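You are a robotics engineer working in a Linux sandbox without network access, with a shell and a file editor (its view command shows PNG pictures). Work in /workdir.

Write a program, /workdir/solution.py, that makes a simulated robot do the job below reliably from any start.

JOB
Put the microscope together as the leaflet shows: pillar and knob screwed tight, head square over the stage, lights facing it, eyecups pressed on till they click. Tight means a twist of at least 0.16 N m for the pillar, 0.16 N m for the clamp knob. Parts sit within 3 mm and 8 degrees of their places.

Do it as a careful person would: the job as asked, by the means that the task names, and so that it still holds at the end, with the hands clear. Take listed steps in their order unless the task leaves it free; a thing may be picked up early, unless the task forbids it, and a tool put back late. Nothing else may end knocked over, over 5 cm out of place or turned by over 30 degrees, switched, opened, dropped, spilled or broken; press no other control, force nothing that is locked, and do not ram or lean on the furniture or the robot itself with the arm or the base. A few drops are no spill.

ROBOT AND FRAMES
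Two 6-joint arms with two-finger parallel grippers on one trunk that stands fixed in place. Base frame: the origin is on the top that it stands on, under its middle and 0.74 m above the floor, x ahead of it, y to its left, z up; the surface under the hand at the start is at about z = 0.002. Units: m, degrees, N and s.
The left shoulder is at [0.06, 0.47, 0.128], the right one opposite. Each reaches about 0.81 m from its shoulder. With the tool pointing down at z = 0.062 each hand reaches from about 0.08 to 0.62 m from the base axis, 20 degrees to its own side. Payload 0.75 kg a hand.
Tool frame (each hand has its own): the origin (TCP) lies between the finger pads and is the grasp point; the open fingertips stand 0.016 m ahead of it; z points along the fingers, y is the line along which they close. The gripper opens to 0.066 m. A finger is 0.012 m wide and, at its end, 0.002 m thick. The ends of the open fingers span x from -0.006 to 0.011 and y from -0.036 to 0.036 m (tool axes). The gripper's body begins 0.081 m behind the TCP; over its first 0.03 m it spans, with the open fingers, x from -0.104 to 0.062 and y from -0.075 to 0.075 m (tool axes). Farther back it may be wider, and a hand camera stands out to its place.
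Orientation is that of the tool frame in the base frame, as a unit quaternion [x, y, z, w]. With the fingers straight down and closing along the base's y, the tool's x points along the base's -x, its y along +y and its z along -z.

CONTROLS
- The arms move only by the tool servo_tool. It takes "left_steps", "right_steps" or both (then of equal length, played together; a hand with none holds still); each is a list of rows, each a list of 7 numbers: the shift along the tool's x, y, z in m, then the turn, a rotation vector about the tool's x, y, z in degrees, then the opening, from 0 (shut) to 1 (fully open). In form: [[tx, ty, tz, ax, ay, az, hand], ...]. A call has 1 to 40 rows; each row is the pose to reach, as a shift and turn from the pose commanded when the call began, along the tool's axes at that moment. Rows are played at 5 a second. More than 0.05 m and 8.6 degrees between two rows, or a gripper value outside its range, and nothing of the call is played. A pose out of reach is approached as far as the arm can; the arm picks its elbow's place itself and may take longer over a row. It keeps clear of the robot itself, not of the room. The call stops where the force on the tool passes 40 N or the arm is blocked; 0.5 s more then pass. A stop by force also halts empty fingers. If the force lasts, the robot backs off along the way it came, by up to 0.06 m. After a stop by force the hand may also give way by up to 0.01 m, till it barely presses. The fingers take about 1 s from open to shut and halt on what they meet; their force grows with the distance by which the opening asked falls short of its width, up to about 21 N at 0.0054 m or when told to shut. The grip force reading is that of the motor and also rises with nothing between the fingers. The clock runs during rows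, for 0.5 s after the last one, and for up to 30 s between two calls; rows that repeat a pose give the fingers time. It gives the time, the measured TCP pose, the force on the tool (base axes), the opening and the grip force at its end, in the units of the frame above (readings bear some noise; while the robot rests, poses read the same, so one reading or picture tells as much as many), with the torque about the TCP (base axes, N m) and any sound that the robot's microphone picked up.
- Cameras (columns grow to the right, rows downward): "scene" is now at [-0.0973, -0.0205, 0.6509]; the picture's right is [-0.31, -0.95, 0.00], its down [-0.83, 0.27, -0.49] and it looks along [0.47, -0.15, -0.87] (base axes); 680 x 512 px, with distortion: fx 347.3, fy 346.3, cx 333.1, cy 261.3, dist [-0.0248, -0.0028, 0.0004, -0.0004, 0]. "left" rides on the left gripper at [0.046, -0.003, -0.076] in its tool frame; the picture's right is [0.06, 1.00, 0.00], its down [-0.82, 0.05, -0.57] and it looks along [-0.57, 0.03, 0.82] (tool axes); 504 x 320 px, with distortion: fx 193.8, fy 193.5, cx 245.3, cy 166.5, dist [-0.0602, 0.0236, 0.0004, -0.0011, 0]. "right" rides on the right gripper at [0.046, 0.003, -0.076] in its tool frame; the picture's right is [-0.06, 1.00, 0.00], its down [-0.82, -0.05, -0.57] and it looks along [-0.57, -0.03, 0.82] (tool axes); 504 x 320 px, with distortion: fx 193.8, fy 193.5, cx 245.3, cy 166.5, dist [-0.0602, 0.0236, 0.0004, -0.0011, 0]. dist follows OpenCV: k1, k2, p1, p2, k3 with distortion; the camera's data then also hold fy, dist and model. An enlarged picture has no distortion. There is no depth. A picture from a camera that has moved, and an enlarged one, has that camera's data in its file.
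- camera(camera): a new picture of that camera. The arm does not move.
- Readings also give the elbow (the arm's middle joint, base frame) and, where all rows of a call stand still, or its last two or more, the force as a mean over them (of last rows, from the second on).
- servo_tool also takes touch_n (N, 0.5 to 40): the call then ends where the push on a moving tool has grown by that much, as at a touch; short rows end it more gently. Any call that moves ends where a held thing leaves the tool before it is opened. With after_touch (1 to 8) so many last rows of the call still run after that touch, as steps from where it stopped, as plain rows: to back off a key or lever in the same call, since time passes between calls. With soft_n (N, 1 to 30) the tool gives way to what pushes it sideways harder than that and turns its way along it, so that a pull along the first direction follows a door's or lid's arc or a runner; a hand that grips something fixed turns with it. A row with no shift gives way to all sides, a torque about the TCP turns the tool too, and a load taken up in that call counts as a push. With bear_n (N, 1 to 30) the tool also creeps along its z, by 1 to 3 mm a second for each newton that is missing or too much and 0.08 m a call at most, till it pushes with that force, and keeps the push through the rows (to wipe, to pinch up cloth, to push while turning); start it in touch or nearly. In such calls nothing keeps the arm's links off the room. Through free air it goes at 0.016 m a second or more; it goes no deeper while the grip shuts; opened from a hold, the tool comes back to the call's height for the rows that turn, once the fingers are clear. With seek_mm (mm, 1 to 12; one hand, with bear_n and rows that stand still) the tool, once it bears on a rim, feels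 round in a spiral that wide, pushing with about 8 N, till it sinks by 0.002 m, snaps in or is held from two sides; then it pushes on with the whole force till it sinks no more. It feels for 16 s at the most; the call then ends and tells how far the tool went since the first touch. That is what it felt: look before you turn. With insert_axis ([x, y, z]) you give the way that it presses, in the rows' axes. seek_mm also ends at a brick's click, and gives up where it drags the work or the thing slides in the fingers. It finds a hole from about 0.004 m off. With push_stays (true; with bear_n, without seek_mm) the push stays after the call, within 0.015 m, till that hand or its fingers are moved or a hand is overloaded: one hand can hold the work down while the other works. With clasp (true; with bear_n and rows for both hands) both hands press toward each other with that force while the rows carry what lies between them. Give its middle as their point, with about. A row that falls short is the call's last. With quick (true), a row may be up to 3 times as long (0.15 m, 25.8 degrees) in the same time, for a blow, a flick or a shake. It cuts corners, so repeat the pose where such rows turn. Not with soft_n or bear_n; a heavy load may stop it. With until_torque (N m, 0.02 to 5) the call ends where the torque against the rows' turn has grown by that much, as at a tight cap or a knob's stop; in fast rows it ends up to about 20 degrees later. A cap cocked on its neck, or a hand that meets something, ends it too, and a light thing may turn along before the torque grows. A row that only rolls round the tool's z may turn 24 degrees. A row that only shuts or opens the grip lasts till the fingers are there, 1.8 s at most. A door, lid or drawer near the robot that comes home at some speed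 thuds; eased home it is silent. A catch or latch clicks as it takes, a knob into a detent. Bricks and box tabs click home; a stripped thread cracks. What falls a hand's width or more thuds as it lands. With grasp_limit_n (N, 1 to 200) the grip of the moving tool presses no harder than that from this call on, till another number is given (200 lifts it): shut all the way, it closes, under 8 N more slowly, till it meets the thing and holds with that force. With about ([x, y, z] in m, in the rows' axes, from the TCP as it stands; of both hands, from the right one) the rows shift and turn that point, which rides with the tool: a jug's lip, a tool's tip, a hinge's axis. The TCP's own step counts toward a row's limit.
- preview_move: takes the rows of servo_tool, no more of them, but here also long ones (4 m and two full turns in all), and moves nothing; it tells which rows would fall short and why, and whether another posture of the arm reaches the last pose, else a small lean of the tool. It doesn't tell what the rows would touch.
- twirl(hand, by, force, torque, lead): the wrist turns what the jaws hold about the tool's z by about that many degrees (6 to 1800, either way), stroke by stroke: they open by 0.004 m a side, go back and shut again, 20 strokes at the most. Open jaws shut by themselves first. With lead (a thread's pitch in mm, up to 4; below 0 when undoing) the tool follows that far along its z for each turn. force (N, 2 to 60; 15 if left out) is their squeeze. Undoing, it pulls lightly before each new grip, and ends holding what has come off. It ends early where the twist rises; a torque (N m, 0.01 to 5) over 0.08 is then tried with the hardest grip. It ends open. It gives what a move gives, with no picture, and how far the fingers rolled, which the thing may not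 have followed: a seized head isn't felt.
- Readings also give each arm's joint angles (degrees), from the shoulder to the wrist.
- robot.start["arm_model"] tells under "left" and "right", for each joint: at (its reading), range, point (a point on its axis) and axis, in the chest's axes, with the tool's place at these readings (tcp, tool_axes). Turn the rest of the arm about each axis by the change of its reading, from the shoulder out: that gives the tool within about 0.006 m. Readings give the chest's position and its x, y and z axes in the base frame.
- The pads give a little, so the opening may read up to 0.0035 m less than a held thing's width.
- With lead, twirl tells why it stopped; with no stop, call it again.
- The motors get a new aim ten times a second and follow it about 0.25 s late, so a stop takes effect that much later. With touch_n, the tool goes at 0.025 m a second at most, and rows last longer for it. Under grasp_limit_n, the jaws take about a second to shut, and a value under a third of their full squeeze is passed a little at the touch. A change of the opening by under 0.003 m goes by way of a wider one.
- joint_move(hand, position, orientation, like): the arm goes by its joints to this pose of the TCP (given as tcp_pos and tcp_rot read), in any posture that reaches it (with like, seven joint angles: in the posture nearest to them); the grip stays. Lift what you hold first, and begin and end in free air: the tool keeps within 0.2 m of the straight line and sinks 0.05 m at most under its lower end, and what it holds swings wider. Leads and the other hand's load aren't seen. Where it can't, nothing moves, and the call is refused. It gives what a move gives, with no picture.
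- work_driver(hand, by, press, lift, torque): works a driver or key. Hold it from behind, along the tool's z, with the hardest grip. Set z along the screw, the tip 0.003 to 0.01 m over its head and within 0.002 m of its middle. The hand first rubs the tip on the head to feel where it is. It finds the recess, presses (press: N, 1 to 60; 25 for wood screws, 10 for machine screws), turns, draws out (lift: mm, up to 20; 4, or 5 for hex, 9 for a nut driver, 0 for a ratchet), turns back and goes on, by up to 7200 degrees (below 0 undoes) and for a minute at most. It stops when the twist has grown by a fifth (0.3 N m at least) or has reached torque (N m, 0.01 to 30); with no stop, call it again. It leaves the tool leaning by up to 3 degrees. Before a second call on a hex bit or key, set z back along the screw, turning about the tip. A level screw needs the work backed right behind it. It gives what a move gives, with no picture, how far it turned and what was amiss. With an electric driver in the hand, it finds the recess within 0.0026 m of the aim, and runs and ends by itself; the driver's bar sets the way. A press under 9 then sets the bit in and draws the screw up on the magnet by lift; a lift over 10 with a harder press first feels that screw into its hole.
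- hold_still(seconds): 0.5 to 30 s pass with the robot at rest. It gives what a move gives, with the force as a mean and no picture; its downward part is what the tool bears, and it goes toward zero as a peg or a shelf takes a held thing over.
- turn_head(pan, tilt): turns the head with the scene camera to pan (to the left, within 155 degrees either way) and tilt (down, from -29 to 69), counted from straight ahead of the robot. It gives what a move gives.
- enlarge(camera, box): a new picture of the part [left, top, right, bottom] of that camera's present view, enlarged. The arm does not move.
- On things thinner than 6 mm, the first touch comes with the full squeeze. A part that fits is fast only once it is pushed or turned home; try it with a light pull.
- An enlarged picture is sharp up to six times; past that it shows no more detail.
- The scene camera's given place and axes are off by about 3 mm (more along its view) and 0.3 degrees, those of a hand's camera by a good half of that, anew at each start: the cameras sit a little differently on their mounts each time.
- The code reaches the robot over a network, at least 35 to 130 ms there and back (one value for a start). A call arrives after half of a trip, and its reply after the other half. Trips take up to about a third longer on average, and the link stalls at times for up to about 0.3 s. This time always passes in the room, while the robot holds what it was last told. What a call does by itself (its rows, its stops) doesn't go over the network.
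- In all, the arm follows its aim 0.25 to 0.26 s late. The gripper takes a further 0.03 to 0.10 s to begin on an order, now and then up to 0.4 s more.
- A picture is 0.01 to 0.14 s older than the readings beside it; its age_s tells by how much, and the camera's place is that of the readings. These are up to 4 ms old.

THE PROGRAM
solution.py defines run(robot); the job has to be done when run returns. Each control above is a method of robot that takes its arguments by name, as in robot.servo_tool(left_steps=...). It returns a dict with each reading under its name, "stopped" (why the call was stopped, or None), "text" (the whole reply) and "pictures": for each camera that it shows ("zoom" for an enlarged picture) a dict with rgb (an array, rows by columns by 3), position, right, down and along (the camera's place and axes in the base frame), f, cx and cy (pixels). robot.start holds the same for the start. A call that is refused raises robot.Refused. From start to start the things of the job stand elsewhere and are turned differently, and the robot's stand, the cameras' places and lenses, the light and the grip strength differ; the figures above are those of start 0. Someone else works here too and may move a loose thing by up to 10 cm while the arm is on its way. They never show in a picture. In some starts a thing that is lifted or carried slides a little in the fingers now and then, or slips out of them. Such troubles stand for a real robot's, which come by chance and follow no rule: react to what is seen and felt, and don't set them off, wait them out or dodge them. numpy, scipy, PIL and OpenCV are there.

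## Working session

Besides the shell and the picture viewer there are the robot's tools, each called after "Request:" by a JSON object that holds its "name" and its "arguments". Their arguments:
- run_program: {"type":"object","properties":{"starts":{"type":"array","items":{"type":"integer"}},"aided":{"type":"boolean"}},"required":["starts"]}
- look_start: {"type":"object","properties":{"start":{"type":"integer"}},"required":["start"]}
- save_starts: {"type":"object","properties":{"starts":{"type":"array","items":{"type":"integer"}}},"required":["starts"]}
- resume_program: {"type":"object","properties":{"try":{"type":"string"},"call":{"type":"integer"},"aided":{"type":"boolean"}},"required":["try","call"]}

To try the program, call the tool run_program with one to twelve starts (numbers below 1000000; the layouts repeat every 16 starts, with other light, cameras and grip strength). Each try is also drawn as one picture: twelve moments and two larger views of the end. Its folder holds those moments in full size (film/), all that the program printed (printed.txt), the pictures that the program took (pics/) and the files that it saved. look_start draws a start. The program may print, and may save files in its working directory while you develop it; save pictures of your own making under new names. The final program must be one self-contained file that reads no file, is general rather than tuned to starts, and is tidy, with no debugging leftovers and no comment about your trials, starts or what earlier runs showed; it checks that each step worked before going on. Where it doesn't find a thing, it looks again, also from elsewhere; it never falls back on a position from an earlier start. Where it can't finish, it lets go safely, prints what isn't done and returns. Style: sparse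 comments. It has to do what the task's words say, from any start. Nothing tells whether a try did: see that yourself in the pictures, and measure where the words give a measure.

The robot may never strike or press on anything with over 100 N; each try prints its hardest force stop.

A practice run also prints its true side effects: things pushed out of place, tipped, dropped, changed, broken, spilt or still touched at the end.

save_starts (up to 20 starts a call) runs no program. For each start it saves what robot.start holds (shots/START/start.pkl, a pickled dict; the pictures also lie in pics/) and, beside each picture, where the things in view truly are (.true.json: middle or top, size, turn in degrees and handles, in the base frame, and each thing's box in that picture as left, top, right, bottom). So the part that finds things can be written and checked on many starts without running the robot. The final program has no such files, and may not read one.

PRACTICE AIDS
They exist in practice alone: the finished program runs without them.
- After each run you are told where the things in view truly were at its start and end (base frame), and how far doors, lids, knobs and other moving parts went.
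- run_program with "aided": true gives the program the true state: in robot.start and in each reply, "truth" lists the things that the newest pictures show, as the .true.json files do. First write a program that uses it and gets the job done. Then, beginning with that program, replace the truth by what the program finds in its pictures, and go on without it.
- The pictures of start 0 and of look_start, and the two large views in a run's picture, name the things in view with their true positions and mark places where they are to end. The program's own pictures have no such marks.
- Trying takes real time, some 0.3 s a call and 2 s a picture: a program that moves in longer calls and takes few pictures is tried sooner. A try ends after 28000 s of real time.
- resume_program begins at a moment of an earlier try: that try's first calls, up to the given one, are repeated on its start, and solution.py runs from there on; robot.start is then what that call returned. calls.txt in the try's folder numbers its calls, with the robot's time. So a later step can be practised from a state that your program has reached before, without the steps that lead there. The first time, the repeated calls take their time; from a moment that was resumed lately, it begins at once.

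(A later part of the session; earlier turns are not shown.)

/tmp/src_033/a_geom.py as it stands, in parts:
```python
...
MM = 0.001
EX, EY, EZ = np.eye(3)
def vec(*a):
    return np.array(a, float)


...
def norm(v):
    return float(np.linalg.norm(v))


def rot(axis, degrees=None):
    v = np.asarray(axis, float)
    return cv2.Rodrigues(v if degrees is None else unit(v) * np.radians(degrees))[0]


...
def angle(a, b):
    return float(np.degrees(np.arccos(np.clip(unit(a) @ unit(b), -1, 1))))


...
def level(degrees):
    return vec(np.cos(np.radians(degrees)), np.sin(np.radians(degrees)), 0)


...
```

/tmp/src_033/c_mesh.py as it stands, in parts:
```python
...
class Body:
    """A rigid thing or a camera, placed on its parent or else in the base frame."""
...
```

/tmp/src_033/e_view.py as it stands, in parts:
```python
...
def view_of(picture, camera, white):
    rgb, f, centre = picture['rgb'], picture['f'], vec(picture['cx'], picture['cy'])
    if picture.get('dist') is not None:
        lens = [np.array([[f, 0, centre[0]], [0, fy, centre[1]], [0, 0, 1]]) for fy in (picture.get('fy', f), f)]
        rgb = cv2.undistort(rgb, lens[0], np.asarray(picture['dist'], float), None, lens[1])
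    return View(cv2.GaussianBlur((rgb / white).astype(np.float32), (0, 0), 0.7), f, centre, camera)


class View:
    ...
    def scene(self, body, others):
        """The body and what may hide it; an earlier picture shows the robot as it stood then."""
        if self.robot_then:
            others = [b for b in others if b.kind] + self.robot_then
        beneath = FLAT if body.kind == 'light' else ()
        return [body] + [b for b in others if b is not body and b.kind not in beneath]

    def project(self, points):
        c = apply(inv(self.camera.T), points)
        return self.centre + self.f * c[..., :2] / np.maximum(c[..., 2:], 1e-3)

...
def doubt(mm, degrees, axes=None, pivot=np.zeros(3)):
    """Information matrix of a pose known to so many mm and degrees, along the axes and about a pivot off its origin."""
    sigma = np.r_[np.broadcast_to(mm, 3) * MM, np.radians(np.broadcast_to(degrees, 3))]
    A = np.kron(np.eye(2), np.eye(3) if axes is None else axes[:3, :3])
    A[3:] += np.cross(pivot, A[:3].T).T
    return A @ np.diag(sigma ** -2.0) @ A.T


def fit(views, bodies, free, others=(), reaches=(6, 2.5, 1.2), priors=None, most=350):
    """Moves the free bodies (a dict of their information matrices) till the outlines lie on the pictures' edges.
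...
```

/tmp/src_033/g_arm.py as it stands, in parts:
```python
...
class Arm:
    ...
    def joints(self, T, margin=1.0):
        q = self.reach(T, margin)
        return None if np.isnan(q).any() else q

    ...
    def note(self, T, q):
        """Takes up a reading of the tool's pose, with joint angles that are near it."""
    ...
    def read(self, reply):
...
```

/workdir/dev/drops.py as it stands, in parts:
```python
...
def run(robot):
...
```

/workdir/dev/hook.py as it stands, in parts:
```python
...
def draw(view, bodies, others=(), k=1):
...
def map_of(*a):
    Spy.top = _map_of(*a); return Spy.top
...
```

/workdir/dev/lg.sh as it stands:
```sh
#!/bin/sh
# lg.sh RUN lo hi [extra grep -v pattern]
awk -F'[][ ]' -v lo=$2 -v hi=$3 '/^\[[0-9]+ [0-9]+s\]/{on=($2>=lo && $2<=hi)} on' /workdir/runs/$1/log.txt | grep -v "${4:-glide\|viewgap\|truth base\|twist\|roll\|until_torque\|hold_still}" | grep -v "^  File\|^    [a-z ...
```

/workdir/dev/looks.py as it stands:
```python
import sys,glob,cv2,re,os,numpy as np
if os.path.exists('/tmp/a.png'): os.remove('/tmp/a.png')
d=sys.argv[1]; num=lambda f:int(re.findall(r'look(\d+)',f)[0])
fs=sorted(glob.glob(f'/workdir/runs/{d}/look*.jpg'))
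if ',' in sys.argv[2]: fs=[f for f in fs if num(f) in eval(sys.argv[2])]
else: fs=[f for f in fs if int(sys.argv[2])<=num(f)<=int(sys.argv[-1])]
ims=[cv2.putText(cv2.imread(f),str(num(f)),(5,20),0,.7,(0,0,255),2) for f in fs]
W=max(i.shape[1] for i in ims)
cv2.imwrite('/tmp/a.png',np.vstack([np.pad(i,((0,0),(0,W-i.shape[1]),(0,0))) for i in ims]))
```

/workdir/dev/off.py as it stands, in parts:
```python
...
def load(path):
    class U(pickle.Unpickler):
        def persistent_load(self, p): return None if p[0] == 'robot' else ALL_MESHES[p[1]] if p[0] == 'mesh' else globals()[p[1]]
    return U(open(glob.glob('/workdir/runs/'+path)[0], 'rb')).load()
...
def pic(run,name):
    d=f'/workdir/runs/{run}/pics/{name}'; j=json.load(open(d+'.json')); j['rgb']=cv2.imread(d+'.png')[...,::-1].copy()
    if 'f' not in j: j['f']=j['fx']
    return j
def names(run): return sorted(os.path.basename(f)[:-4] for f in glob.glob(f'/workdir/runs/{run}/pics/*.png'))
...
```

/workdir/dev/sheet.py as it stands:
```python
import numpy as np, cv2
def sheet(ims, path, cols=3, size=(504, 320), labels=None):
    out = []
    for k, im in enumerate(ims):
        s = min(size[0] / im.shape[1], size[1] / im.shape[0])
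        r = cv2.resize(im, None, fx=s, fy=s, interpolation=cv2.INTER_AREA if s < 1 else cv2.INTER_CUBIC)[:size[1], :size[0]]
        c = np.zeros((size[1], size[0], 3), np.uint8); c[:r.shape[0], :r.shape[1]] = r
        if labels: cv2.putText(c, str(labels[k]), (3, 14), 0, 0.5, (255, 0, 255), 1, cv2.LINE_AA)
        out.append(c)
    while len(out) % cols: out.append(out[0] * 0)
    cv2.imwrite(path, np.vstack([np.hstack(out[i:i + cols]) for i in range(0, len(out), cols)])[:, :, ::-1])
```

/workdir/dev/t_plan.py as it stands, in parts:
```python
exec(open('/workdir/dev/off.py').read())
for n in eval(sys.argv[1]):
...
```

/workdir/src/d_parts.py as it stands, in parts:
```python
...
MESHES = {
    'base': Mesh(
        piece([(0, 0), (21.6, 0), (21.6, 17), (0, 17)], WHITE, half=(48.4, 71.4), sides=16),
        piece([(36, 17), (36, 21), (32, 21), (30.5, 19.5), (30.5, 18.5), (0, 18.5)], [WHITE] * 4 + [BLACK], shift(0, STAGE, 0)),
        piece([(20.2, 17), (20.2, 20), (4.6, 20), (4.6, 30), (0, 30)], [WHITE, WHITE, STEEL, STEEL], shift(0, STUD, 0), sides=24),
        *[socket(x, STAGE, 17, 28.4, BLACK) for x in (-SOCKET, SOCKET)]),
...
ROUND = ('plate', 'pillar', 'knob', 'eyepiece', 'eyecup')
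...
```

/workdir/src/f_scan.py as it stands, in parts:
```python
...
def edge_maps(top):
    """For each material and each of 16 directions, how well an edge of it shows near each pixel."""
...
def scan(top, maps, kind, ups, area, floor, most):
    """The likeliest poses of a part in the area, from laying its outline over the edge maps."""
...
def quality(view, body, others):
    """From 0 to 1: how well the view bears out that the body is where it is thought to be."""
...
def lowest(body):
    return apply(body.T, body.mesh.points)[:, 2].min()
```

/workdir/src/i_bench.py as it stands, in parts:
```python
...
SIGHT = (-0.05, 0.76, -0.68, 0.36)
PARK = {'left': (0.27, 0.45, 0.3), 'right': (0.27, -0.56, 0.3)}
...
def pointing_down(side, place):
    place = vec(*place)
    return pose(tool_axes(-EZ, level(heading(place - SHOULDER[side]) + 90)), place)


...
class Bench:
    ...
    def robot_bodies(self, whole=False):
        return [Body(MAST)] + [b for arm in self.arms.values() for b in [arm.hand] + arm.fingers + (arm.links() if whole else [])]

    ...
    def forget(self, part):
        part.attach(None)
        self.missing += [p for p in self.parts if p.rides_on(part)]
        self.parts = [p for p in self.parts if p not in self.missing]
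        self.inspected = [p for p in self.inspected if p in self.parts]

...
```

```bash
cd /workdir; for s in 98 99 100; do echo "=== $s"; grep -h "RECOVER\|INJECT\|VERDICT\|ESCAPE\|Traceback\|Error" runs/035_start$s/log.txt | grep -v "injected drop" | sed 's/(the readings.*one//; s/ < run:.*//; s/stopped in row//; s/(right hand): the force on the tool passed its limit//' | cut -c1-175 | head -32; done
```

```text
=== 98
[32 51s] INJECT drop head [ 316.2 -326.3  104. ] lowest 52
[55 77s] RECOVER Lost('the head is not where it was') look:1685 < look:2361 < approach:1786
[75 98s] RECOVER Lost('the head is not where it was') look:1685 < look:2361 < approach:1786
[96 120s] RECOVER Lost('the head is not where it was') look:1685 < look:2361 < approach:1786 < pick:1797 < fill:2216
[111 129s] VERDICT head:FAILED/3/75s
[122 143s] RECOVER Lost('the head is not where it was') look:1685 < look:2361 < approach:1786 < pick:1797 < fill:2216
[143 163s] RECOVER Lost('the head is not where it was') look:1685 < look:2361 < approach:1786 < pick:1797 < fill:2216
[164 184s] RECOVER Lost('the head is not where it was') look:1685 < look:2361 < approach:1786 < pick:1797 < fill:2216
[179 194s] VERDICT knob:FAILED(undropped)/3/65s
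[194 213s] INJECT drop eyecup [330.9 -99.1  93.4] lowest 84
[229 249s] VERDICT eyecup:ready/0/34s
[245 265s] INJECT drop bracket [ 329.8 -374.7  100. ] lowest 77
[268 289s] RECOVER Lost('the bracket is not where it was') look:1685 < look:2361 < approach:1786
[288 309s] RECOVER Lost('the bracket is not where it was') look:1685 < look:2361 < approach:1786
[308 331s] RECOVER Lost('the bracket is not where it was') look:1685 < look:2361 < approach:1786
[323 340s] VERDICT bracket:FAILED/3/72s
[338 362s] INJECT drop eyepiece [406.6 -41.1  51.8] lowest 32
[378 414s] RECOVER Trouble('the right arm was stopped:  5  at 44 N ') follow:985 < carry:1467 < hover:1817 < set_down:1865 < fill:2221
[396 443s] RECOVER Trouble('the right arm was stopped:  9  at 46 N ') follow:985 < carry:1467 < hover:1817 < set_down:1865 < put_aside:1912
[416 470s] RECOVER Trouble('the right arm was stopped:  3  at 44 N ') follow:985 < glide:1019 < glide:2419 < settle:1028 < hover:1821 < set_down:1865 < put_aside:1912
[432 481s] VERDICT eyepiece:FAILED/3/116s
[433 496s] RECOVER Trouble('the right arm was stopped:  20  at 48 N ') follow:985 < carry:1467 < hover:1817 < set_down:1865 < put_aside:1912
[457 522s] RECOVER Trouble('the eyepiece sits badly in the fingers') hover:1827 < set_down:1865 < put_aside:1912
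[463 536s] RECOVER Refused('row 1 steps farther than a row can; nothing moved') _answer:53 < call:67 < call:2318 < servo:928 < follow:983 < carry:1467 < park:1476 < review:156
[465 537s] recover failed Traceback (most recent call last):
[465 537s] VERDICT pillar:FAILED(undropped)/3/56s
[543 632s] INJECT drop light [175.7 -15.1  83.9] lowest 67
[578 687s] VERDICT light:ready/0/52s
=== 99
[32 55s] INJECT drop head [ 330.9 -256.3  130.4] lowest 78
[87 126s] RECOVER Lost('the head is not where it was') look:1685 < look:2361 < set_down:1874 < fill:2221
[115 163s] RECOVER Lost('the head is not where it was') look:1685 < look:2361 < approach:1786 < pick:1797 < fill:2216
[170 230s] RECOVER Lost('the head is not where it was') look:1685 < look:2361 < set_down:1874 < fill:2221
[186 242s] VERDICT head:FAILED/3/183s
[232 297s] INJECT drop knob [ 384.9 -352.7   50.2] lowest 38
[254 318s] RECOVER Trouble('the knob cannot be taken') drag:1889 < fill:2215
[269 334s] RECOVER Trouble('the knob cannot be taken') drag:1889 < fill:2215
[281 342s] RECOVER Trouble('the knob cannot be taken') drag:1889 < fill:2215
[293 351s] VERDICT knob:FAILED/3/50s
[309 368s] INJECT drop eyecup [ 491.9 -191.8   49.4] lowest 40
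[342 397s] VERDICT eyecup:ready/0/26s
[356 410s] INJECT drop bracket [ 428.2 -329.8  109.1] lowest 87
[490 624s] VERDICT bracket:ready/0/211s
[505 637s] INJECT drop eyepiece [ 326.7 -466.9   57.3] lowest 38
[569 699s] VERDICT eyepiece:ready/0/59s
[583 715s] INJECT drop pillar [ 260.1 -177.   134.8] lowest 61
[604 735s] RECOVER Trouble('the right arm was stopped:  2  at 42 N ') follow:985 < glide:1019 < glide:2419 < settle:1028 < hover:1821 < set_down:1865 < put_aside:1912
[625 752s] RECOVER Trouble('the right arm was stopped:  2  at 40 N ') follow:985 < glide:1019 < glide:2419 < settle:1028 < hover:1821 < set_down:1865 < put_aside:1912
[645 768s] RECOVER Trouble('the right arm was stopped:  2  at 42 N ') follow:985 < glide:1019 < glide:2419 < settle:1028 < hover:1821 < set_down:1865 < put_aside:1912
[660 776s] VERDICT pillar:FAILED/3/58s
[665 784s] RECOVER Trouble('the right arm was stopped:  2  at 42 N ') follow:985 < glide:1019 < glide:2419 < settle:1028 < hover:1821 < set_down:1865 < put_aside:1912
[684 801s] RECOVER Trouble('the right arm was stopped:  2  at 40 N ') follow:985 < glide:1019 < glide:2419 < settle:1028 < hover:1821 < set_down:1865 < put_aside:1912
[704 818s] RECOVER Trouble('the right arm was stopped:  2  at 43 N ') follow:985 < glide:1019 < glide:2419 < settle:1028 < hover:1821 < set_down:1865 < put_aside:1912
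[719 828s] VERDICT light:FAILED(undropped)/3/53s
=== 100
[32 56s] INJECT drop head [ 401.2 -266.4  106.9] lowest 54
[144 208s] RECOVER Trouble('there is no place to turn the head') choose:2184 < choose:2454 < fill:2210
[159 219s] RECOVER Trouble('there is no place to turn the head') choose:2184 < choose:2454 < fill:2210
[171 230s] RECOVER Trouble('there is no place to turn the head') choose:2184 < choose:2454 < fill:2210
[183 241s] VERDICT head:FAILED/3/181s
[198 262s] INJECT drop knob [331.    9.1  69.6] lowest 58
[234 304s] VERDICT knob:ready/0/39s
[250 323s] INJECT drop eyecup [ 363.3 -113.4   41.1] lowest 31
[284 360s] VERDICT eyecup:ready/0/34s
[299 379s] INJECT drop bracket [ 287.1 -383.3   97.4] lowest 73
[320 402s] RECOVER Lost('the bracket is not where it was') watch:1553 < approach:1783
[347 427s] VERDICT bracket:ready/1/45s
[360 440s] INJECT drop eyepiece [ 370.8 -328.3  105.1] lowest 85
[382 468s] VERDICT eyepiece:OTHER/0/26s
[399 496s] INJECT drop pillar [ 451.5 -135.9  116.4] lowest 42
[425 524s] RECOVER Trouble('the right arm was stopped:  4  at 46 N ') follow:985 < glide:1019 < glide:2419 < lower:1836 < set_down:1870 < put_aside:1912
[447 544s] RECOVER Trouble('the right arm was stopped:  3  at 45 N ') follow:985 < glide:1019 < glide:2419 < settle:1028 < hover:1821 < set_down:1865 < put_aside:1912
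[469 564s] RECOVER Trouble('the right arm was stopped:  2  at 40 N ') follow:985 < glide:1019 < glide:2419 < settle:1028 < hover:1821 < set_down:1865 < put_aside:1912
[484 572s] VERDICT pillar:FAILED/3/73s
[489 581s] RECOVER Trouble('the right arm was stopped:  2  at 42 N ') follow:985 < glide:1019 < glide:2419 < settle:1028 < hover:1821 < set_down:1865 < put_aside:1912
[512 602s] RECOVER Trouble('the right arm was stopped:  2  at 42 N ') follow:985 < glide:1019 < glide:2419 < settle:1028 < hover:1821 < set_down:1865 < put_aside:1912
[533 621s] RECOVER Trouble('the right arm was stopped:  2  at 41 N ') follow:985 < glide:1019 < glide:2419 < settle:1028 < hover:1821 < set_down:1865 < put_aside:1912
[548 630s] VERDICT light:FAILED(undropped)/3/58s
```

```bash
cd /workdir; W=200 dev/lg.sh 035_start99 583 606 | cut -c1-200 | head -16; W=200 dev/lg.sh 035_start98 360 380 | head -14; python dev/looks.py 035_start98 55,268,396,416 2>&1 | tail -1; ls runs/035_start98/look*x.jpg runs/035_start99/look0[56]*.jpg | xargs -n1 basename | tr '\n' ' '
```

```text
[583 715s] INJECT drop pillar [ 260.1 -177.   134.8] lowest 61
[585 718s] RECOVER Trouble('injected drop') 
[600 728s] review missing [] 
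[600 728s] aside pillar at [ 269.3 -559.1  290.4] up [0.0, 0.01, 1.0] right lean 0.0 depth 13.0 open 46  -> [ -0.9 -22.1 140.3  -1.9  60.1   4.1] end [ 280. -480.    2.] up [-0.0, 0.0, 1.0] 
[604 735s]     > servo_tool {} F [-0.8, -0.1, 2.9] Tq [-0.07, 0.1, -0.04] w 0.0195 | stops so far: 1, the hardest at 42 N / stopped in row 2 (right hand): the force on the tool passed its limit at 42 
[606 737s]     > servo_tool {} F [1.7, 0.8, -4.3] Tq [0.0, -0.04, 0.01] w 0.0195 | stops so far: 1, the hardest at 42 N
[360 384s]   find_lie turned eyepiece 85 up [0.98, -0.15, 0.1] lowest 4.2
[360 384s]   look r hand [ 0.9 -0.3  2. ] [ 0.1  0.  -0.1] | eyepiece q=0.65 [-18.3  10.1  15.2] [79.8 46.7 61.7]
[360 384s] inspect None 
[360 384s] plan eyepiece at [363.3 -36.   17.5] cost inf direct True none 
[364 390s]   look r hand [ 1.8  0.2 -0.1] [ 0.2  0.5 -0.5] | eyepiece q=0.64 [-0.9  1.1  0.6] [ 0.4 -1.7  0.1]
[364 390s] inspect None cpu 4
[364 390s] plan eyepiece at [ 155.2 -396.4   21.2] cost inf direct True none 
[364 390s] aside eyepiece at [ 155.2 -396.4   21.2] up [0.01, -0.01, -1.0] right lean -135.0 depth 6.0 open 45 q [ 35.5  10.6 135.9   2.7  81.    4.3] -> [ -37.2   15.8  134.8   44.5   77.2 -152.6] en
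[369 400s]   look r hand [-0.5  0.5  2.8] [-0.  -0.4  0.2] | eyepiece q=0.91 [ 0.2 -0.1 -0. ] [0.2 0.5 0. ]
[372 402s]   look r hand [ 0.2  0.3 -0. ] [-0.1 -0.3  0.1] | eyepiece q=0.87 [-0.  -0.   0.1] [ 0.2  0.  -0. ]
[375 406s] pick eyepiece width 28.4 of 29.4 
[378 414s]     > servo_tool {} F [0.2, -0.6, 2.5] Tq [-0.07, -0.15, -0.02] w 0.0283 | stops so far: 1, the hardest at 44 N / stopped in row 5 (right hand): the force on the tool passed its limit at 44
[378 414s] RECOVER Trouble('the right arm was stopped: stopped in row 5 (right hand): the force on the tool passed its limit at 44 N (the readings are from after the stop); the commanded pose is now t
[380 416s]     > servo_tool {} F [-0.3, 0.5, -4.1] Tq [0.07, 0.03, 0.01] w 0.0283 | stops so far: 1, the hardest at 44 N
look0055x.jpg look0075x.jpg look0096x.jpg look0122x.jpg look0143x.jpg look0164x.jpg look0268x.jpg look0288x.jpg look0308x.jpg look0527.jpg look0532.jpg look0535.jpg look0544.jpg look0548.jpg look0557.jpg look0562.jpg look0565.jpg look0574.jpg look0577.jpg 
```

```bash
cd /workdir; python dev/looks.py 035_start98 55,268,375,396; python - <<'E'
import cv2,numpy as np
a=cv2.imread('/tmp/a.png'); m=cv2.imread('/workdir/runs/035_start98/map0353.jpg') if False else None
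import glob
fs=sorted(glob.glob('/workdir/runs/035_start98/map*.jpg')); f=[x for x in fs if int(x[-8:-4])<=360][-1]; print(f)
m=cv2.imread(f)[150:700,250:1027]
w=max(a.shape[1],m.shape[1]); pad=lambda i: cv2.copyMakeBorder(i,0,0,0,w-i.shape[1],0)
cv2.imwrite('/tmp/a.png',np.vstack([pad(a),pad(m)]))
E
```

```text
/workdir/runs/035_start98/map0356.jpg
```

View /tmp/a.png

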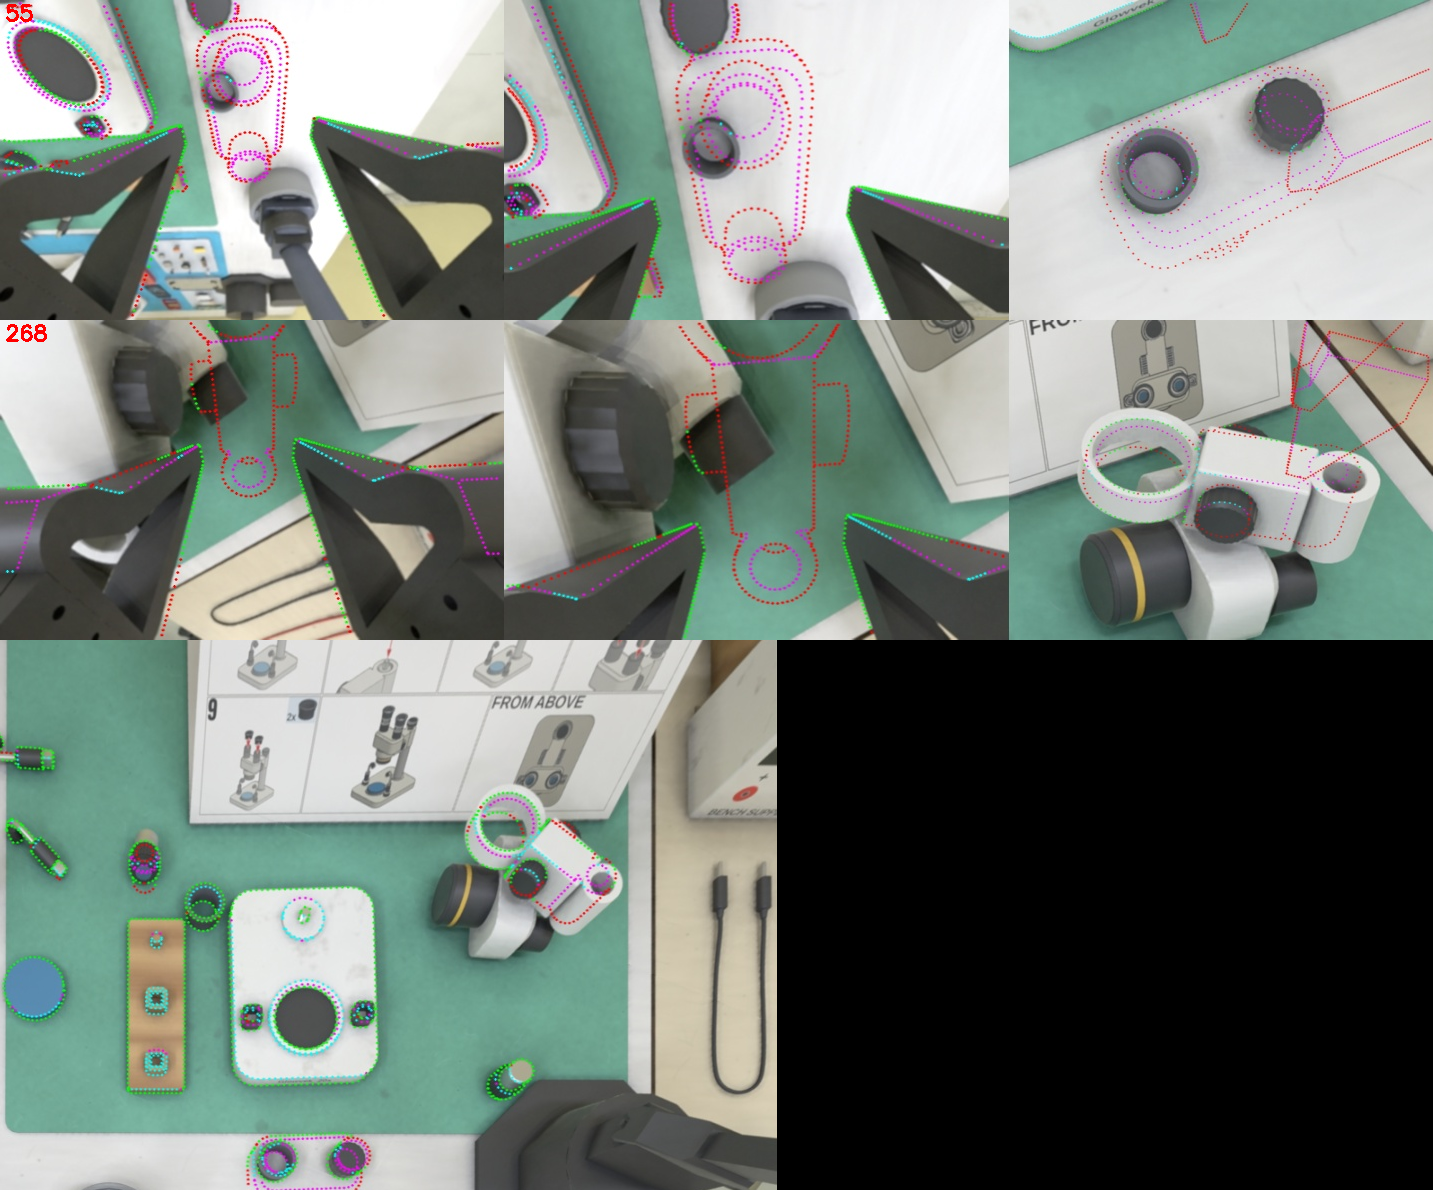

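```bash
cd /workdir; for s in 101 103 105 106 96; do echo "=== $s"; grep -h "RECOVER\|INJECT\|VERDICT\|ESCAPE\|Traceback\|Error" runs/035_start$s/log.txt | grep -v "injected drop\|ready/0" | sed 's/(the readings.*one//; s/ < run:.*//; s/stopped in row//; s/(right hand): the force on the tool passed its limit//; s/:[0-9][0-9][0-9][0-9]*//g; s/look < look/look/; s/RECOVER//' | cut -c1-130 | grep -v "INJECT" | head -18; done; echo; W=170 dev/lg.sh 035_start99 48 90 | grep -v "^$" | head -24
```

```text
=== 101
[74 127s]  Lost('the head is not where it was') look < approach < pick < fill
[133 265s]  Lost('the head is not where it was') look < approach < pick < fill
[185 401s]  Lost('the head is not where it was') watch < approach < pick < fill
[200 408s] VERDICT head:FAILED/3/352s
[467 830s]  Lost('the eyecup is not where it was') look < inspect < size_up < choose < choose < fill
[498 864s] VERDICT eyecup:ready/1/62s
[501 866s]  Lost('the eyecup is not where it was') watch < approach < pick
[520 889s]  Lost('the eyecup is not where it was') look < inspect < size_up < choose < choose < fill
[811 1224s] VERDICT bracket:FAILED(undropped)/2/361s
[852 1284s]  Trouble('the right arm was stopped:  3  at 49 N ') follow < glide < glide < settle < approach < pick < fill
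[880 1320s]  Trouble('the right arm was stopped:  4  at 49 N ') follow < glide < glide < approach < pick < fill
[901 1352s]  Trouble('the right arm was stopped:  2  at 45 N ') follow < glide < glide < settle < approach < pick < fill
[917 1363s] VERDICT eyepiece:FAILED/3/121s
=== 103
[79 151s]  Trouble('the head is nowhere to be seen') search
[118 251s]  Trouble('the head is nowhere to be seen') search
[157 355s]  Trouble('the head is nowhere to be seen') search
[170 377s] VERDICT head:FAILED/3/317s
[214 458s]  Trouble('the right arm does not reach') route < carry < drag < fill
[227 460s]  Trouble('the right arm does not reach') route < carry < drag < fill
[240 484s]  Trouble('the right arm does not reach') route < carry < drag < fill
[252 508s] VERDICT knob:FAILED/3/93s
[360 653s]  Trouble('the right arm was stopped:  3  at 42 N ') follow < glide < glide < approach < pick
[422 722s] VERDICT bracket:ready/1/29s
[440 741s]  Trouble('the right arm was stopped:  2 (right hand): the held thing left the tool; the commanded pose is now the measu
[516 818s]  Trouble('the right arm was stopped:  1 (right hand): the held thing left the tool; the commanded pose is now the measu
[576 885s] VERDICT eyepiece:ready/2/109s
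=== 105
[107 141s]  Lost('the knob is not where it was') watch < approach
[179 218s] VERDICT knob:ready/1/104s
[307 339s] VERDICT eyepiece:OTHER/0/17s
[384 433s]  Lost('the pillar is not where it was') look < approach
[405 453s]  Lost('the pillar is not where it was') look < approach
[426 474s]  Lost('the pillar is not where it was') look < approach
[441 484s] VERDICT pillar:FAILED/3/71s
[540 626s] VERDICT light:OTHER/0/62s
=== 106
[87 172s]  Trouble('the head is nowhere to be seen') search
[135 295s]  Trouble('the head is nowhere to be seen') search
[183 421s]  Trouble('the head is nowhere to be seen') search
[196 443s] VERDICT head:FAILED/3/389s
[315 605s] VERDICT eyecup:OTHER/0/29s
[471 814s]  Trouble('the right arm was stopped:  1 (right hand): the held thing left the tool; the commanded pose is now the measu
[535 896s] VERDICT pillar:ready/1/113s
=== 96
[142 169s]  Lost('the knob is not where it was') look < approach < pick < fill
[244 277s] VERDICT knob:ready/1/140s
[383 419s] VERDICT eyepiece:OTHER/0/17s
[481 552s]  Lost('the light is not where it was') watch < hover < set_down < fill
[523 599s] VERDICT pillar:ready/1/157s

[50 68s] review missing [] cpu 12
[50 68s] ==== STEP head
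[54 83s]   look r hand [ 0.3 -0.1 -0.8] [ 0.1  0.3 -0. ] | head q=0.91 [-0.8  0.5  0.6] [-0.3  0.2 -0.1]
[54 83s] inspect None 
[54 83s] plan head at [ 379.7 -314.4   27.7] cost inf direct True none 
[54 83s] plan head at [ 379.7 -314.4   27.7] cost inf direct True none 
[54 83s] aside head at [ 379.7 -314.4   27.7] up [-0.01, -1.0, -0.01] right lean 45 depth 8.0 open 46 q [  -3.7    3.2  143.2   64.9   49.6 -129.5] -> [ 73.5  28.9  84.  
[59 89s]   look r hand [ 1.4  2.3 -0.7] [1.  0.7 0.7] | head q=0.56 [-0.  -0.1 -0.3] [-0.  -0.1  0.1]
[62 92s]   look r hand [-0.3  0.   0. ] [ 0.  -0.   0.1] | head q=0.55 [ 0.  -0.  -0.1] [ 0.1 -0.   0. ]
[65 98s] pick head width 30.0 of 29.8 cpu 3
[73 108s]   find_slip head False [0. 0. 0.] [0. 0. 0.]
[73 108s]   before lower: in hand [-65.1 -31.   73.3] [45.1 -0. ]
[80 121s]     > servo_tool {'bear_n': 2} F [-0.14, 0.72, -2.46] Tq [0.14, 0.01, -0.03] w 0.0283 | 
[81 123s]     > servo_tool {'bear_n': 2} F [-0.18, 0.61, -2.64] Tq [0.11, 0.0, 0.0] w 0.0283 | 
[81 123s] lower -9.4 
[87 126s] RECOVER Lost('the head is not where it was') look:1685 < look:2361 < set_down:1874 < fill:2221 < run:2473
```

```bash
cd /workdir; cat > dev/maps.py <<'E'
import cv2,numpy as np,glob,sys
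ims=[]
for a in sys.argv[1:]:
    run,n,*c=a.split(':'); fs=sorted(glob.glob(f'/workdir/runs/{run}/map*.jpg')); f=[x for x in fs if int(x[-8:-4])<=int(n)][-1]
    m=cv2.imread(f); k=800/0.81
    if c:
        x,y=(float(v)/1000 for v in c); u,v=int((0.36-y)*k),int((0.76-x)*k); m=cv2.copyMakeBorder(m,200,200,200,200,0)[v+60:v+310,u+60:u+340]; m=cv2.resize(m,None,fx=1.5,fy=1.5,interpolation=cv2.INTER_CUBIC)
    else: m=cv2.resize(m,None,fx=.7,fy=.7,interpolation=cv2.INTER_AREA)
    cv2.putText(m,run[4:]+' '+f[-8:-4],(4,16),0,.55,(0,0,255),2); ims.append(m)
n=3 if ims[0].shape[1]<500 else 2
while len(ims)%n: ims.append(ims[0]*0)
cv2.imwrite('/tmp/a.png',np.vstack([np.hstack(ims[i:i+n]) for i in range(0,len(ims),n)]))
E
python dev/maps.py 035_start101:55:377:-524 035_start103:52:355:-364 035_start106:52:164:-313 035_start100:160:324:-277 035_start105:400:260:-133 035_start99:270:415:-382
```

```text
(no output)
```

View /tmp/a.png

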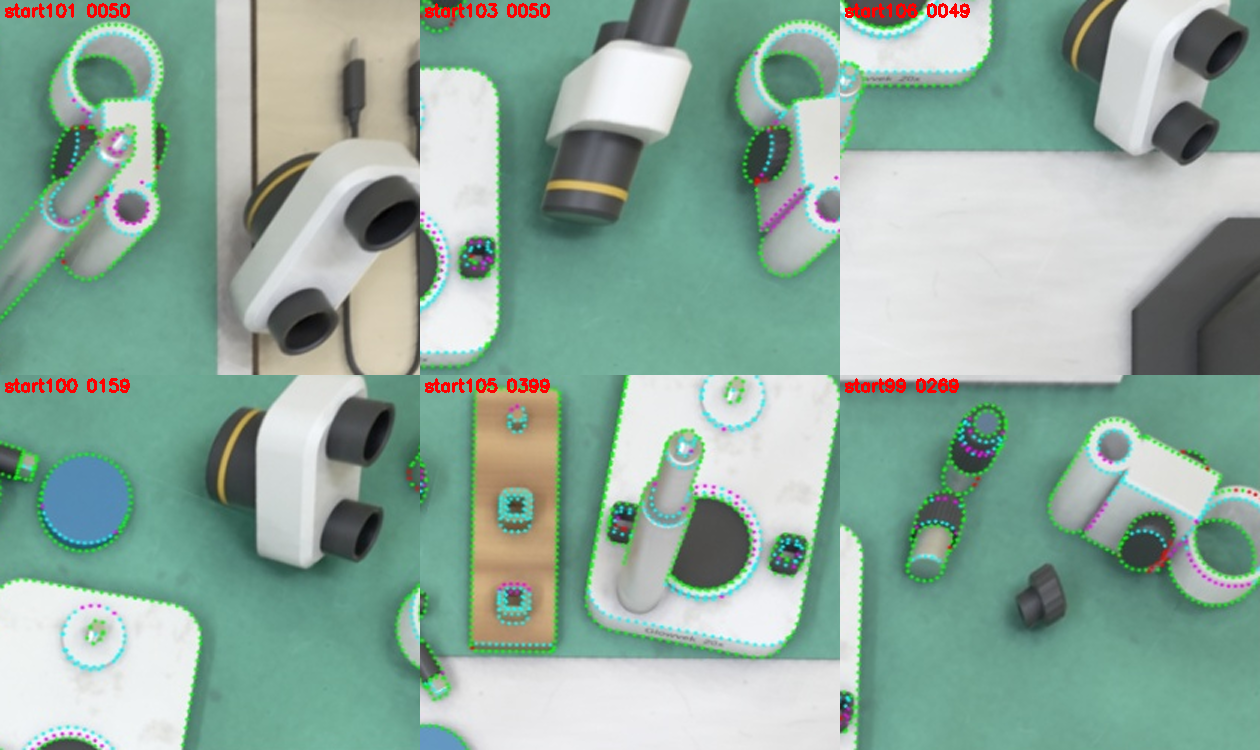

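```bash
cd /workdir; ls runs/035_start106/pics | grep png | head -60 | tr '\n' ' '; ls runs/035_start106/*.pkl | head -4; grep -n "aside head\|plan head\|head q\|set_down\|lower\|RECOVER" runs/035_start100/log.txt | head -24 | cut -c1-220
```

```text
000_left.png 000_right.png 000_scene.png 005_scene.png 006_scene.png 007_zoom.png 008_zoom.png 009_zoom.png 010_zoom.png 011_zoom.png 012_zoom.png 013_zoom.png 014_zoom.png 015_zoom.png 016_zoom.png 020_right.png 021_zoom.png 022_zoom.png 024_scene.png 025_right.png 026_zoom.png 028_right.png 029_zoom.png 047_scene.png 048_zoom.png 049_zoom.png 050_zoom.png 051_zoom.png 052_zoom.png 053_zoom.png 054_zoom.png 055_zoom.png 056_zoom.png 059_right.png 060_zoom.png 061_zoom.png 062_zoom.png 063_zoom.png 067_right.png 068_zoom.png 069_zoom.png 070_zoom.png 071_zoom.png 076_right.png 077_zoom.png 078_zoom.png 079_zoom.png 080_zoom.png 084_right.png 085_zoom.png 086_zoom.png 087_zoom.png 088_zoom.png 092_left.png 093_zoom.png 095_left.png 096_zoom.png 097_zoom.png 098_zoom.png 099_zoom.png runs/035_start106/recover_135.pkl
runs/035_start106/recover_183.pkl
runs/035_start106/recover_244.pkl
runs/035_start106/recover_295.pkl
3:[16 9s] plan head at [ 462.8 -334.5   52.2] cost 0.29 direct True right lean -15.0 depth 6.5 open 66 q [ 14.4  10.8 107.5  11.2  49.8 -41.4] -> [ 64.9 -16.7 117.5   4.3  64.7 -16.7] end [ 182.1 -176.1  107.8] 
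5:[24 45s]   look r hand [ 0.1  5.1 -2.1] [0.1 0.4 0.1] | head q=0.89 [-0.  -0.3  0.1] [ 0.   0.  -0.1]
7:[27 48s]   look r hand [-0.5  0.3 -0.1] [-0.1 -0.   0.1] | head q=0.85 [-0.3  0.3  0. ] [ 0.   0.1 -0.1]
13:[34 59s] RECOVER Trouble('injected drop') 
19:[50 70s] plan head at [ 139.6 -153.3   72.6] cost inf direct True none 
20:[50 70s] plan head at [ 139.6 -153.3   72.6] cost inf direct True none 
21:[50 70s] aside head at [ 139.6 -153.3   72.6] up [-0.0, -0.0, -1.0] none 
35:[75 122s]   before lower: in hand [26.1  0.2  8.5] [-89.5  -0.2]
39:[78 128s] lower -1.9 
42:[84 132s] set_down None cpu 4
44:[84 132s] plan head at [ 139.6 -153.3   72.6] cost inf direct True none 
45:[84 132s] plan head at [ 139.6 -153.3   72.6] cost inf direct True none 
46:[84 132s] aside head at [ 139.6 -153.3   72.6] up [-0.0, -0.0, -1.0] none 
58:[104 161s]   before lower: in hand [-7.9 -0.1 36.3] [15.7 -0.1]
62:[107 167s] lower -3.5 
65:[113 171s] set_down None 
67:[113 171s] plan head at [ 139.6 -153.3   72.6] cost inf direct True none 
68:[113 171s] aside head at [ 139.6 -153.3   72.6] up [-0.0, -0.0, -1.0] none 
82:[135 199s]   before lower: in hand [-8.8 -0.3 35.8] [16.   0.1]
86:[138 204s] lower 0.6 
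89:[144 208s] set_down None 
91:[144 208s] plan head at [ 139.6 -153.3   72.6] cost inf direct True none 
92:[144 208s] aside head at [ 139.6 -153.3   72.6] up [-0.0, -0.0, -1.0] none 
93:[144 208s] RECOVER Trouble('there is no place to turn the head') choose:2184 < choose:2454 < fill:2210 < run:2473
```

```bash
cd /workdir; cat > /tmp/t4.py <<'E'
exec(open('/workdir/dev/off.py').read())
def tiles(run,b,n):
    ns=names(run); ks=[i for i,x in enumerate(ns) if x.endswith('scene') and all(y.endswith('zoom') for y in ns[i+1:i+10]) and len(ns[i+1:i+10])==9]
    return [view_of(pic(run,x),b.scene,b.scene.white) for x in ns[ks[n]:ks[n]+10]]
ims=[]
for s in 106,100,103,101:
    run=f'035_start{s}'; b=load(run+'/recover_3[0-9].pkl'); head=[p for p in b.parts if p.kind=='head'][0]; b.arms['right'].held=None; b.forget(head)
    for arm in b.arms.values():
        T=pointing_down(arm.side,PARK[arm.side]); arm.note(T,arm.joints(T))
    views=tiles(run,b,1); top=map_of(views,SIGHT,b.walls); maps=edge_maps(top); res=[]
    others=b.parts+b.robot_bodies()
    ups=[rot(level(a),t)@EZ for t in (0,20,40,60,80,90,120,150,180) for a in ((0,30,60,90) if 0<t<180 else (0,))]
    for up in ups:
        for T in scan(top,maps,'head',[up],(0.1,0.5,-0.62,-0.2),0.001,2):
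            body=Body(MESHES['head'],T,kind='head'); fit([top],[body],{body:doubt((6,6,2),15)},others,(4,2.5,1.5),most=150)
            res.append((quality(top,body,others),body))
    res.sort(key=lambda r:-r[0])
    for q,body in res[:2]: print(s,round(q,2),(body.middle*1000).round(),'up',body.T[2,:3].round(2),'lowest',round(lowest(body)*1000,1))
    u,v=top.project(res[0][1].middle).astype(int); ims.append(cv2.resize(draw(top,[res[0][1]],others,k=1)[max(v-110,0):v+110,max(u-110,0):u+110],(400,400)))
cv2.imwrite('/tmp/a.png',np.hstack(ims)[...,::-1])
E
time python /tmp/t4.py
```

```text
106 0.97 [ 240. -354.   47.] up [0.87 0.   0.5 ] lowest 0.6
106 0.97 [ 240. -354.   47.] up [0.87 0.   0.5 ] lowest -0.1
100 0.97 [ 367. -314.   48.] up [0.87 0.01 0.5 ] lowest 0.8
100 0.96 [ 368. -315.   47.] up [0.87 0.01 0.5 ] lowest -0.1
103 0.89 [ 381. -328.   45.] up [ 0.87 -0.    0.49] lowest -2.0
103 0.89 [ 382. -328.   44.] up [ 0.87 -0.    0.49] lowest -2.3
101 0.9 [ 328. -556.   47.] up [ 0.87 -0.    0.5 ] lowest 0.2
101 0.9 [ 328. -556.   47.] up [ 0.87 -0.    0.5 ] lowest -0.2
real	2m34.629s
user	2m30.156s
sys	0m5.463s
```

View /tmp/a.png

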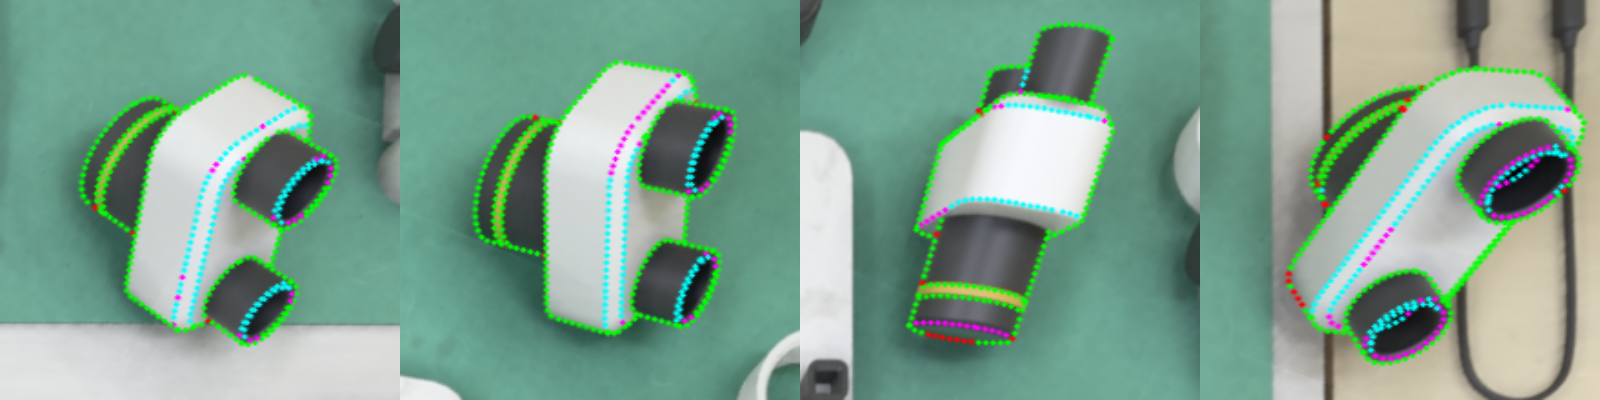

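```bash
cd /workdir; cat > /tmp/t5.py <<'E'
exec(open('/workdir/dev/lib.py').read())
from scipy.spatial import ConvexHull
rng=np.random.default_rng(0)
for kind,com in (('head',(0,0,50)),('bracket',(0,50,22)),('knob',(0,0,14.5)),('eyepiece',(0,0,21)),('eyecup',(0,0,10)),('pillar',(0,0,60)),('plate',(0,0,4))):
    P=MESHES[kind].points; P=P[ConvexHull(P).vertices]-vec(*com)*MM
    U=rng.normal(size=(400,3)); U/=np.linalg.norm(U,axis=1)[:,None]
    h=lambda U:-(U@P.T).min(-1)
    for s in np.r_[np.full(150,.03),np.full(60,.008)]:
        C=U[:,None]+np.r_[np.zeros((1,3)),rng.normal(size=(12,3))]*s; C/=np.linalg.norm(C,axis=2)[...,None]
        U=C[np.arange(len(U)),h(C).argmin(1)]
    if kind in ROUND: U=np.column_stack([np.hypot(U[:,0],U[:,1]),0*U[:,0],U[:,2]])
    elif kind=='head': U[:,:2]=np.abs(U[:,:2])
    else: U[:,0]=np.abs(U[:,0])
    groups=[]
    for u in U:
        for g in groups:
            if angle(g[0],u)<7: g.append(u); break
        else: groups.append([u])
    print(kind,[(np.round(np.mean(g,0),2).tolist(),len(g)//4) for g in sorted(groups,key=len,reverse=True) if len(g)>3])
E
python /tmp/t5.py; W=170 dev/lg.sh 035_start99 230 256 | head -8;  W=170 dev/lg.sh 035_start103 185 216 | head -12
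```

```text
head [([0.0, 1.0, 0.0], 71), ([1.0, 0.0, 0.0], 10), ([0.87, 0.0, 0.49], 8), ([0.0, 0.0, -1.0], 5), ([0.0, 0.0, 1.0], 4)]
bracket [([0.0, 0.02, 1.0], 38), ([1.0, -0.04, 0.0], 35), ([0.0, 0.02, -1.0], 26)]
knob [([0.88, 0.0, 0.48], 35), ([0.0, 0.0, -1.0], 27), ([1.0, 0.0, 0.0], 26), ([0.0, 0.0, 1.0], 10)]
eyepiece [([1.0, 0.0, 0.0], 81), ([0.0, 0.0, -1.0], 11), ([0.0, 0.0, 1.0], 7)]
eyecup [([0.99, 0.0, 0.13], 49), ([0.0, 0.0, -1.0], 30), ([0.0, 0.0, 1.0], 19)]
pillar [([1.0, 0.0, -0.0], 99)]
plate [([0.0, 0.0, -1.0], 48), ([0.0, 0.0, 1.0], 41), ([1.0, 0.0, 0.0], 10)]
[230 295s] pick knob width 32.3 of 33.2 
[232 297s] INJECT drop knob [ 384.9 -352.7   50.2] lowest 38
[234 300s] RECOVER Trouble('injected drop') 
[250 309s] review missing [] cpu 5
[250 309s] ==== STEP knob
[254 318s]   find_lie turned knob 55 up [0.99, -0.16, -0.07] lowest 17.9
[254 318s]   look r hand [ 1.1 -2.  -0.7] [0.3 0.2 0.1] | knob q=0.43 [ 11.7  -5.  -12.9] [-13.5  23.1  16.2]
[254 318s] inspect None cpu 3
[188 409s] pick knob width 32.5 of 33.2 
[190 412s] INJECT drop knob [237.6  24.5  95. ] lowest 83
[192 415s] RECOVER Trouble('injected drop') 
[208 426s] review missing ['head'] cpu 13
[208 426s] ==== STEP knob
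[212 444s]   find_lie turned knob 179 up [-0.0, -0.03, -1.0] lowest 3.4
[212 444s]   look l hand [-1.  -0.2  0.1] [ 0.  -0.1  0.2] | knob q=0.91 [ 3.4  2.7 23.7] [153.2 -92.3   3.7]
[212 444s] inspect None 
[212 444s] plan knob at [159.1 106.8  13.2] cost inf direct True none 
[212 444s] plan knob at [159.1 106.8  13.2] cost inf direct True none 
[212 444s] aside knob at [159.1 106.8  13.2] up [-0.03, -0.04, -1.0] none 
[212 444s] DRAG [159.1 106.8  13.2]
```

```bash
cd /workdir; python dev/looks.py 035_start99 62,73,87; W=210 dev/lg.sh 035_start103 432 442 | head -8; W=210 dev/lg.sh 035_start103 485 517 | grep -v look | head -12;  W=210 dev/lg.sh 035_start106 445 472 | grep -v look| head -12
```

```text
[432 731s]   look r hand [-0.3 -0.4  0.3] [ 0.  -0.1 -0. ] | eyepiece q=0.81 [0.2 0.  0. ] [ 0.  -0.3  0. ]
[433 733s]     > servo_tool {} F [0.6, 0.0, 0.9] Tq [-0.01, 0.06, 0.07] w 0.0458 | stops so far: 1, the hardest at 42 N
[434 734s]     > servo_tool {} F [-4.9, -8.5, -0.4] Tq [-0.02, 0.09, -0.01] w 0.0458 | stops so far: 1, the hardest at 42 N
[435 735s]     > servo_tool {} F [0.4, 1.3, 2.2] Tq [-0.09, 0.03, -0.08] w 0.0458 | stops so far: 1, the hardest at 42 N
[436 736s]     > servo_tool {} F [-4.4, -7.6, 0.3] Tq [0.07, 0.03, 0.01] w 0.0458 | stops so far: 1, the hardest at 42 N
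[437 737s]     > servo_tool {} F [0.4, 0.8, 2.0] Tq [-0.05, 0.04, 0.06] w 0.0458 | stops so far: 1, the hardest at 42 N
[438 739s]     > servo_tool {} F [1.04, 2.14, 4.42] Tq [-0.14, -0.01, 0.04] w 0.0287 | stops so far: 1, the hardest at 42 N
[438 739s] pick eyepiece width 28.7 of 29.4 
[490 786s] review missing [] cpu 5
[490 786s] ==== STEP eyepiece
[492 794s]     > servo_tool {} F [-4.1, -1.2, -2.1] Tq [-0.05, 0.04, -0.01] w 0.0457 | stops so far: 1, the hardest at 42 N
[494 794s] inspect None 
[494 794s] plan eyepiece at [ 472.8 -379.2   14.3] cost 4.80 direct False right lean -52.5 depth 6.0 open 45 q [-1.5 26.5 96.6 30.2 65.9 60. ] -> [103.6   6.3 144.3 -67.3  57.4 142.9] end [ 160. -200.    2.] 
[496 802s]     > servo_tool {} F [0.1, -0.6, 1.5] Tq [-0.01, -0.02, 0.13] w 0.0457 | stops so far: 1, the hardest at 42 N
[500 804s]     > servo_tool {} F [0.5, -0.1, 2.3] Tq [-0.02, 0.06, -0.02] w 0.0457 | stops so far: 1, the hardest at 42 N
[502 804s] MISJUDGED
[502 804s] ==== STEP eyepiece
[502 804s] plan eyepiece at [ 472.9 -379.4   14.1] cost 4.81 direct False right lean -52.5 depth 6.0 open 45 q [-1.2 26.7 96.4 29.2 66.3 60.5] -> [103.7   5.8 144.9 -67.6  56.8 143. ] end [ 160. -200.    2.] 
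[504 807s]     > servo_tool {} F [0.7, -0.3, -3.4] Tq [0.01, -0.07, 0.06] w 0.0457 | stops so far: 1, the hardest at 42 N
[508 810s]     > servo_tool {} F [0.5, -0.3, 1.2] Tq [0.07, 0.01, 0.04] w 0.0457 | stops so far: 1, the hardest at 42 N
[448 778s] pick pillar width 29.0 of 30.0 
[450 781s] INJECT drop pillar [ 190.1 -143.8  127.4] lowest 53
[452 784s] RECOVER Trouble('injected drop') 
[467 794s] review missing ['head'] cpu 13
[467 794s] aside pillar at [ 269.1 -560.9  289.3] up [0.0, 0.01, 1.0] right lean 0.0 depth 13.0 open 46  -> [ 75.7 -15.9 134.9   0.4  59.    4. ] end [ 120. -240.    2.] up [-0.0, 0.0, 1.0] 
[471 814s]     > servo_tool {} F [0.6, 1.6, -0.1] Tq [-0.01, 0.05, 0.01] w 0.0 | stopped in row 1 (right hand): the held thing left the tool; the commanded pose is now the measured one
```

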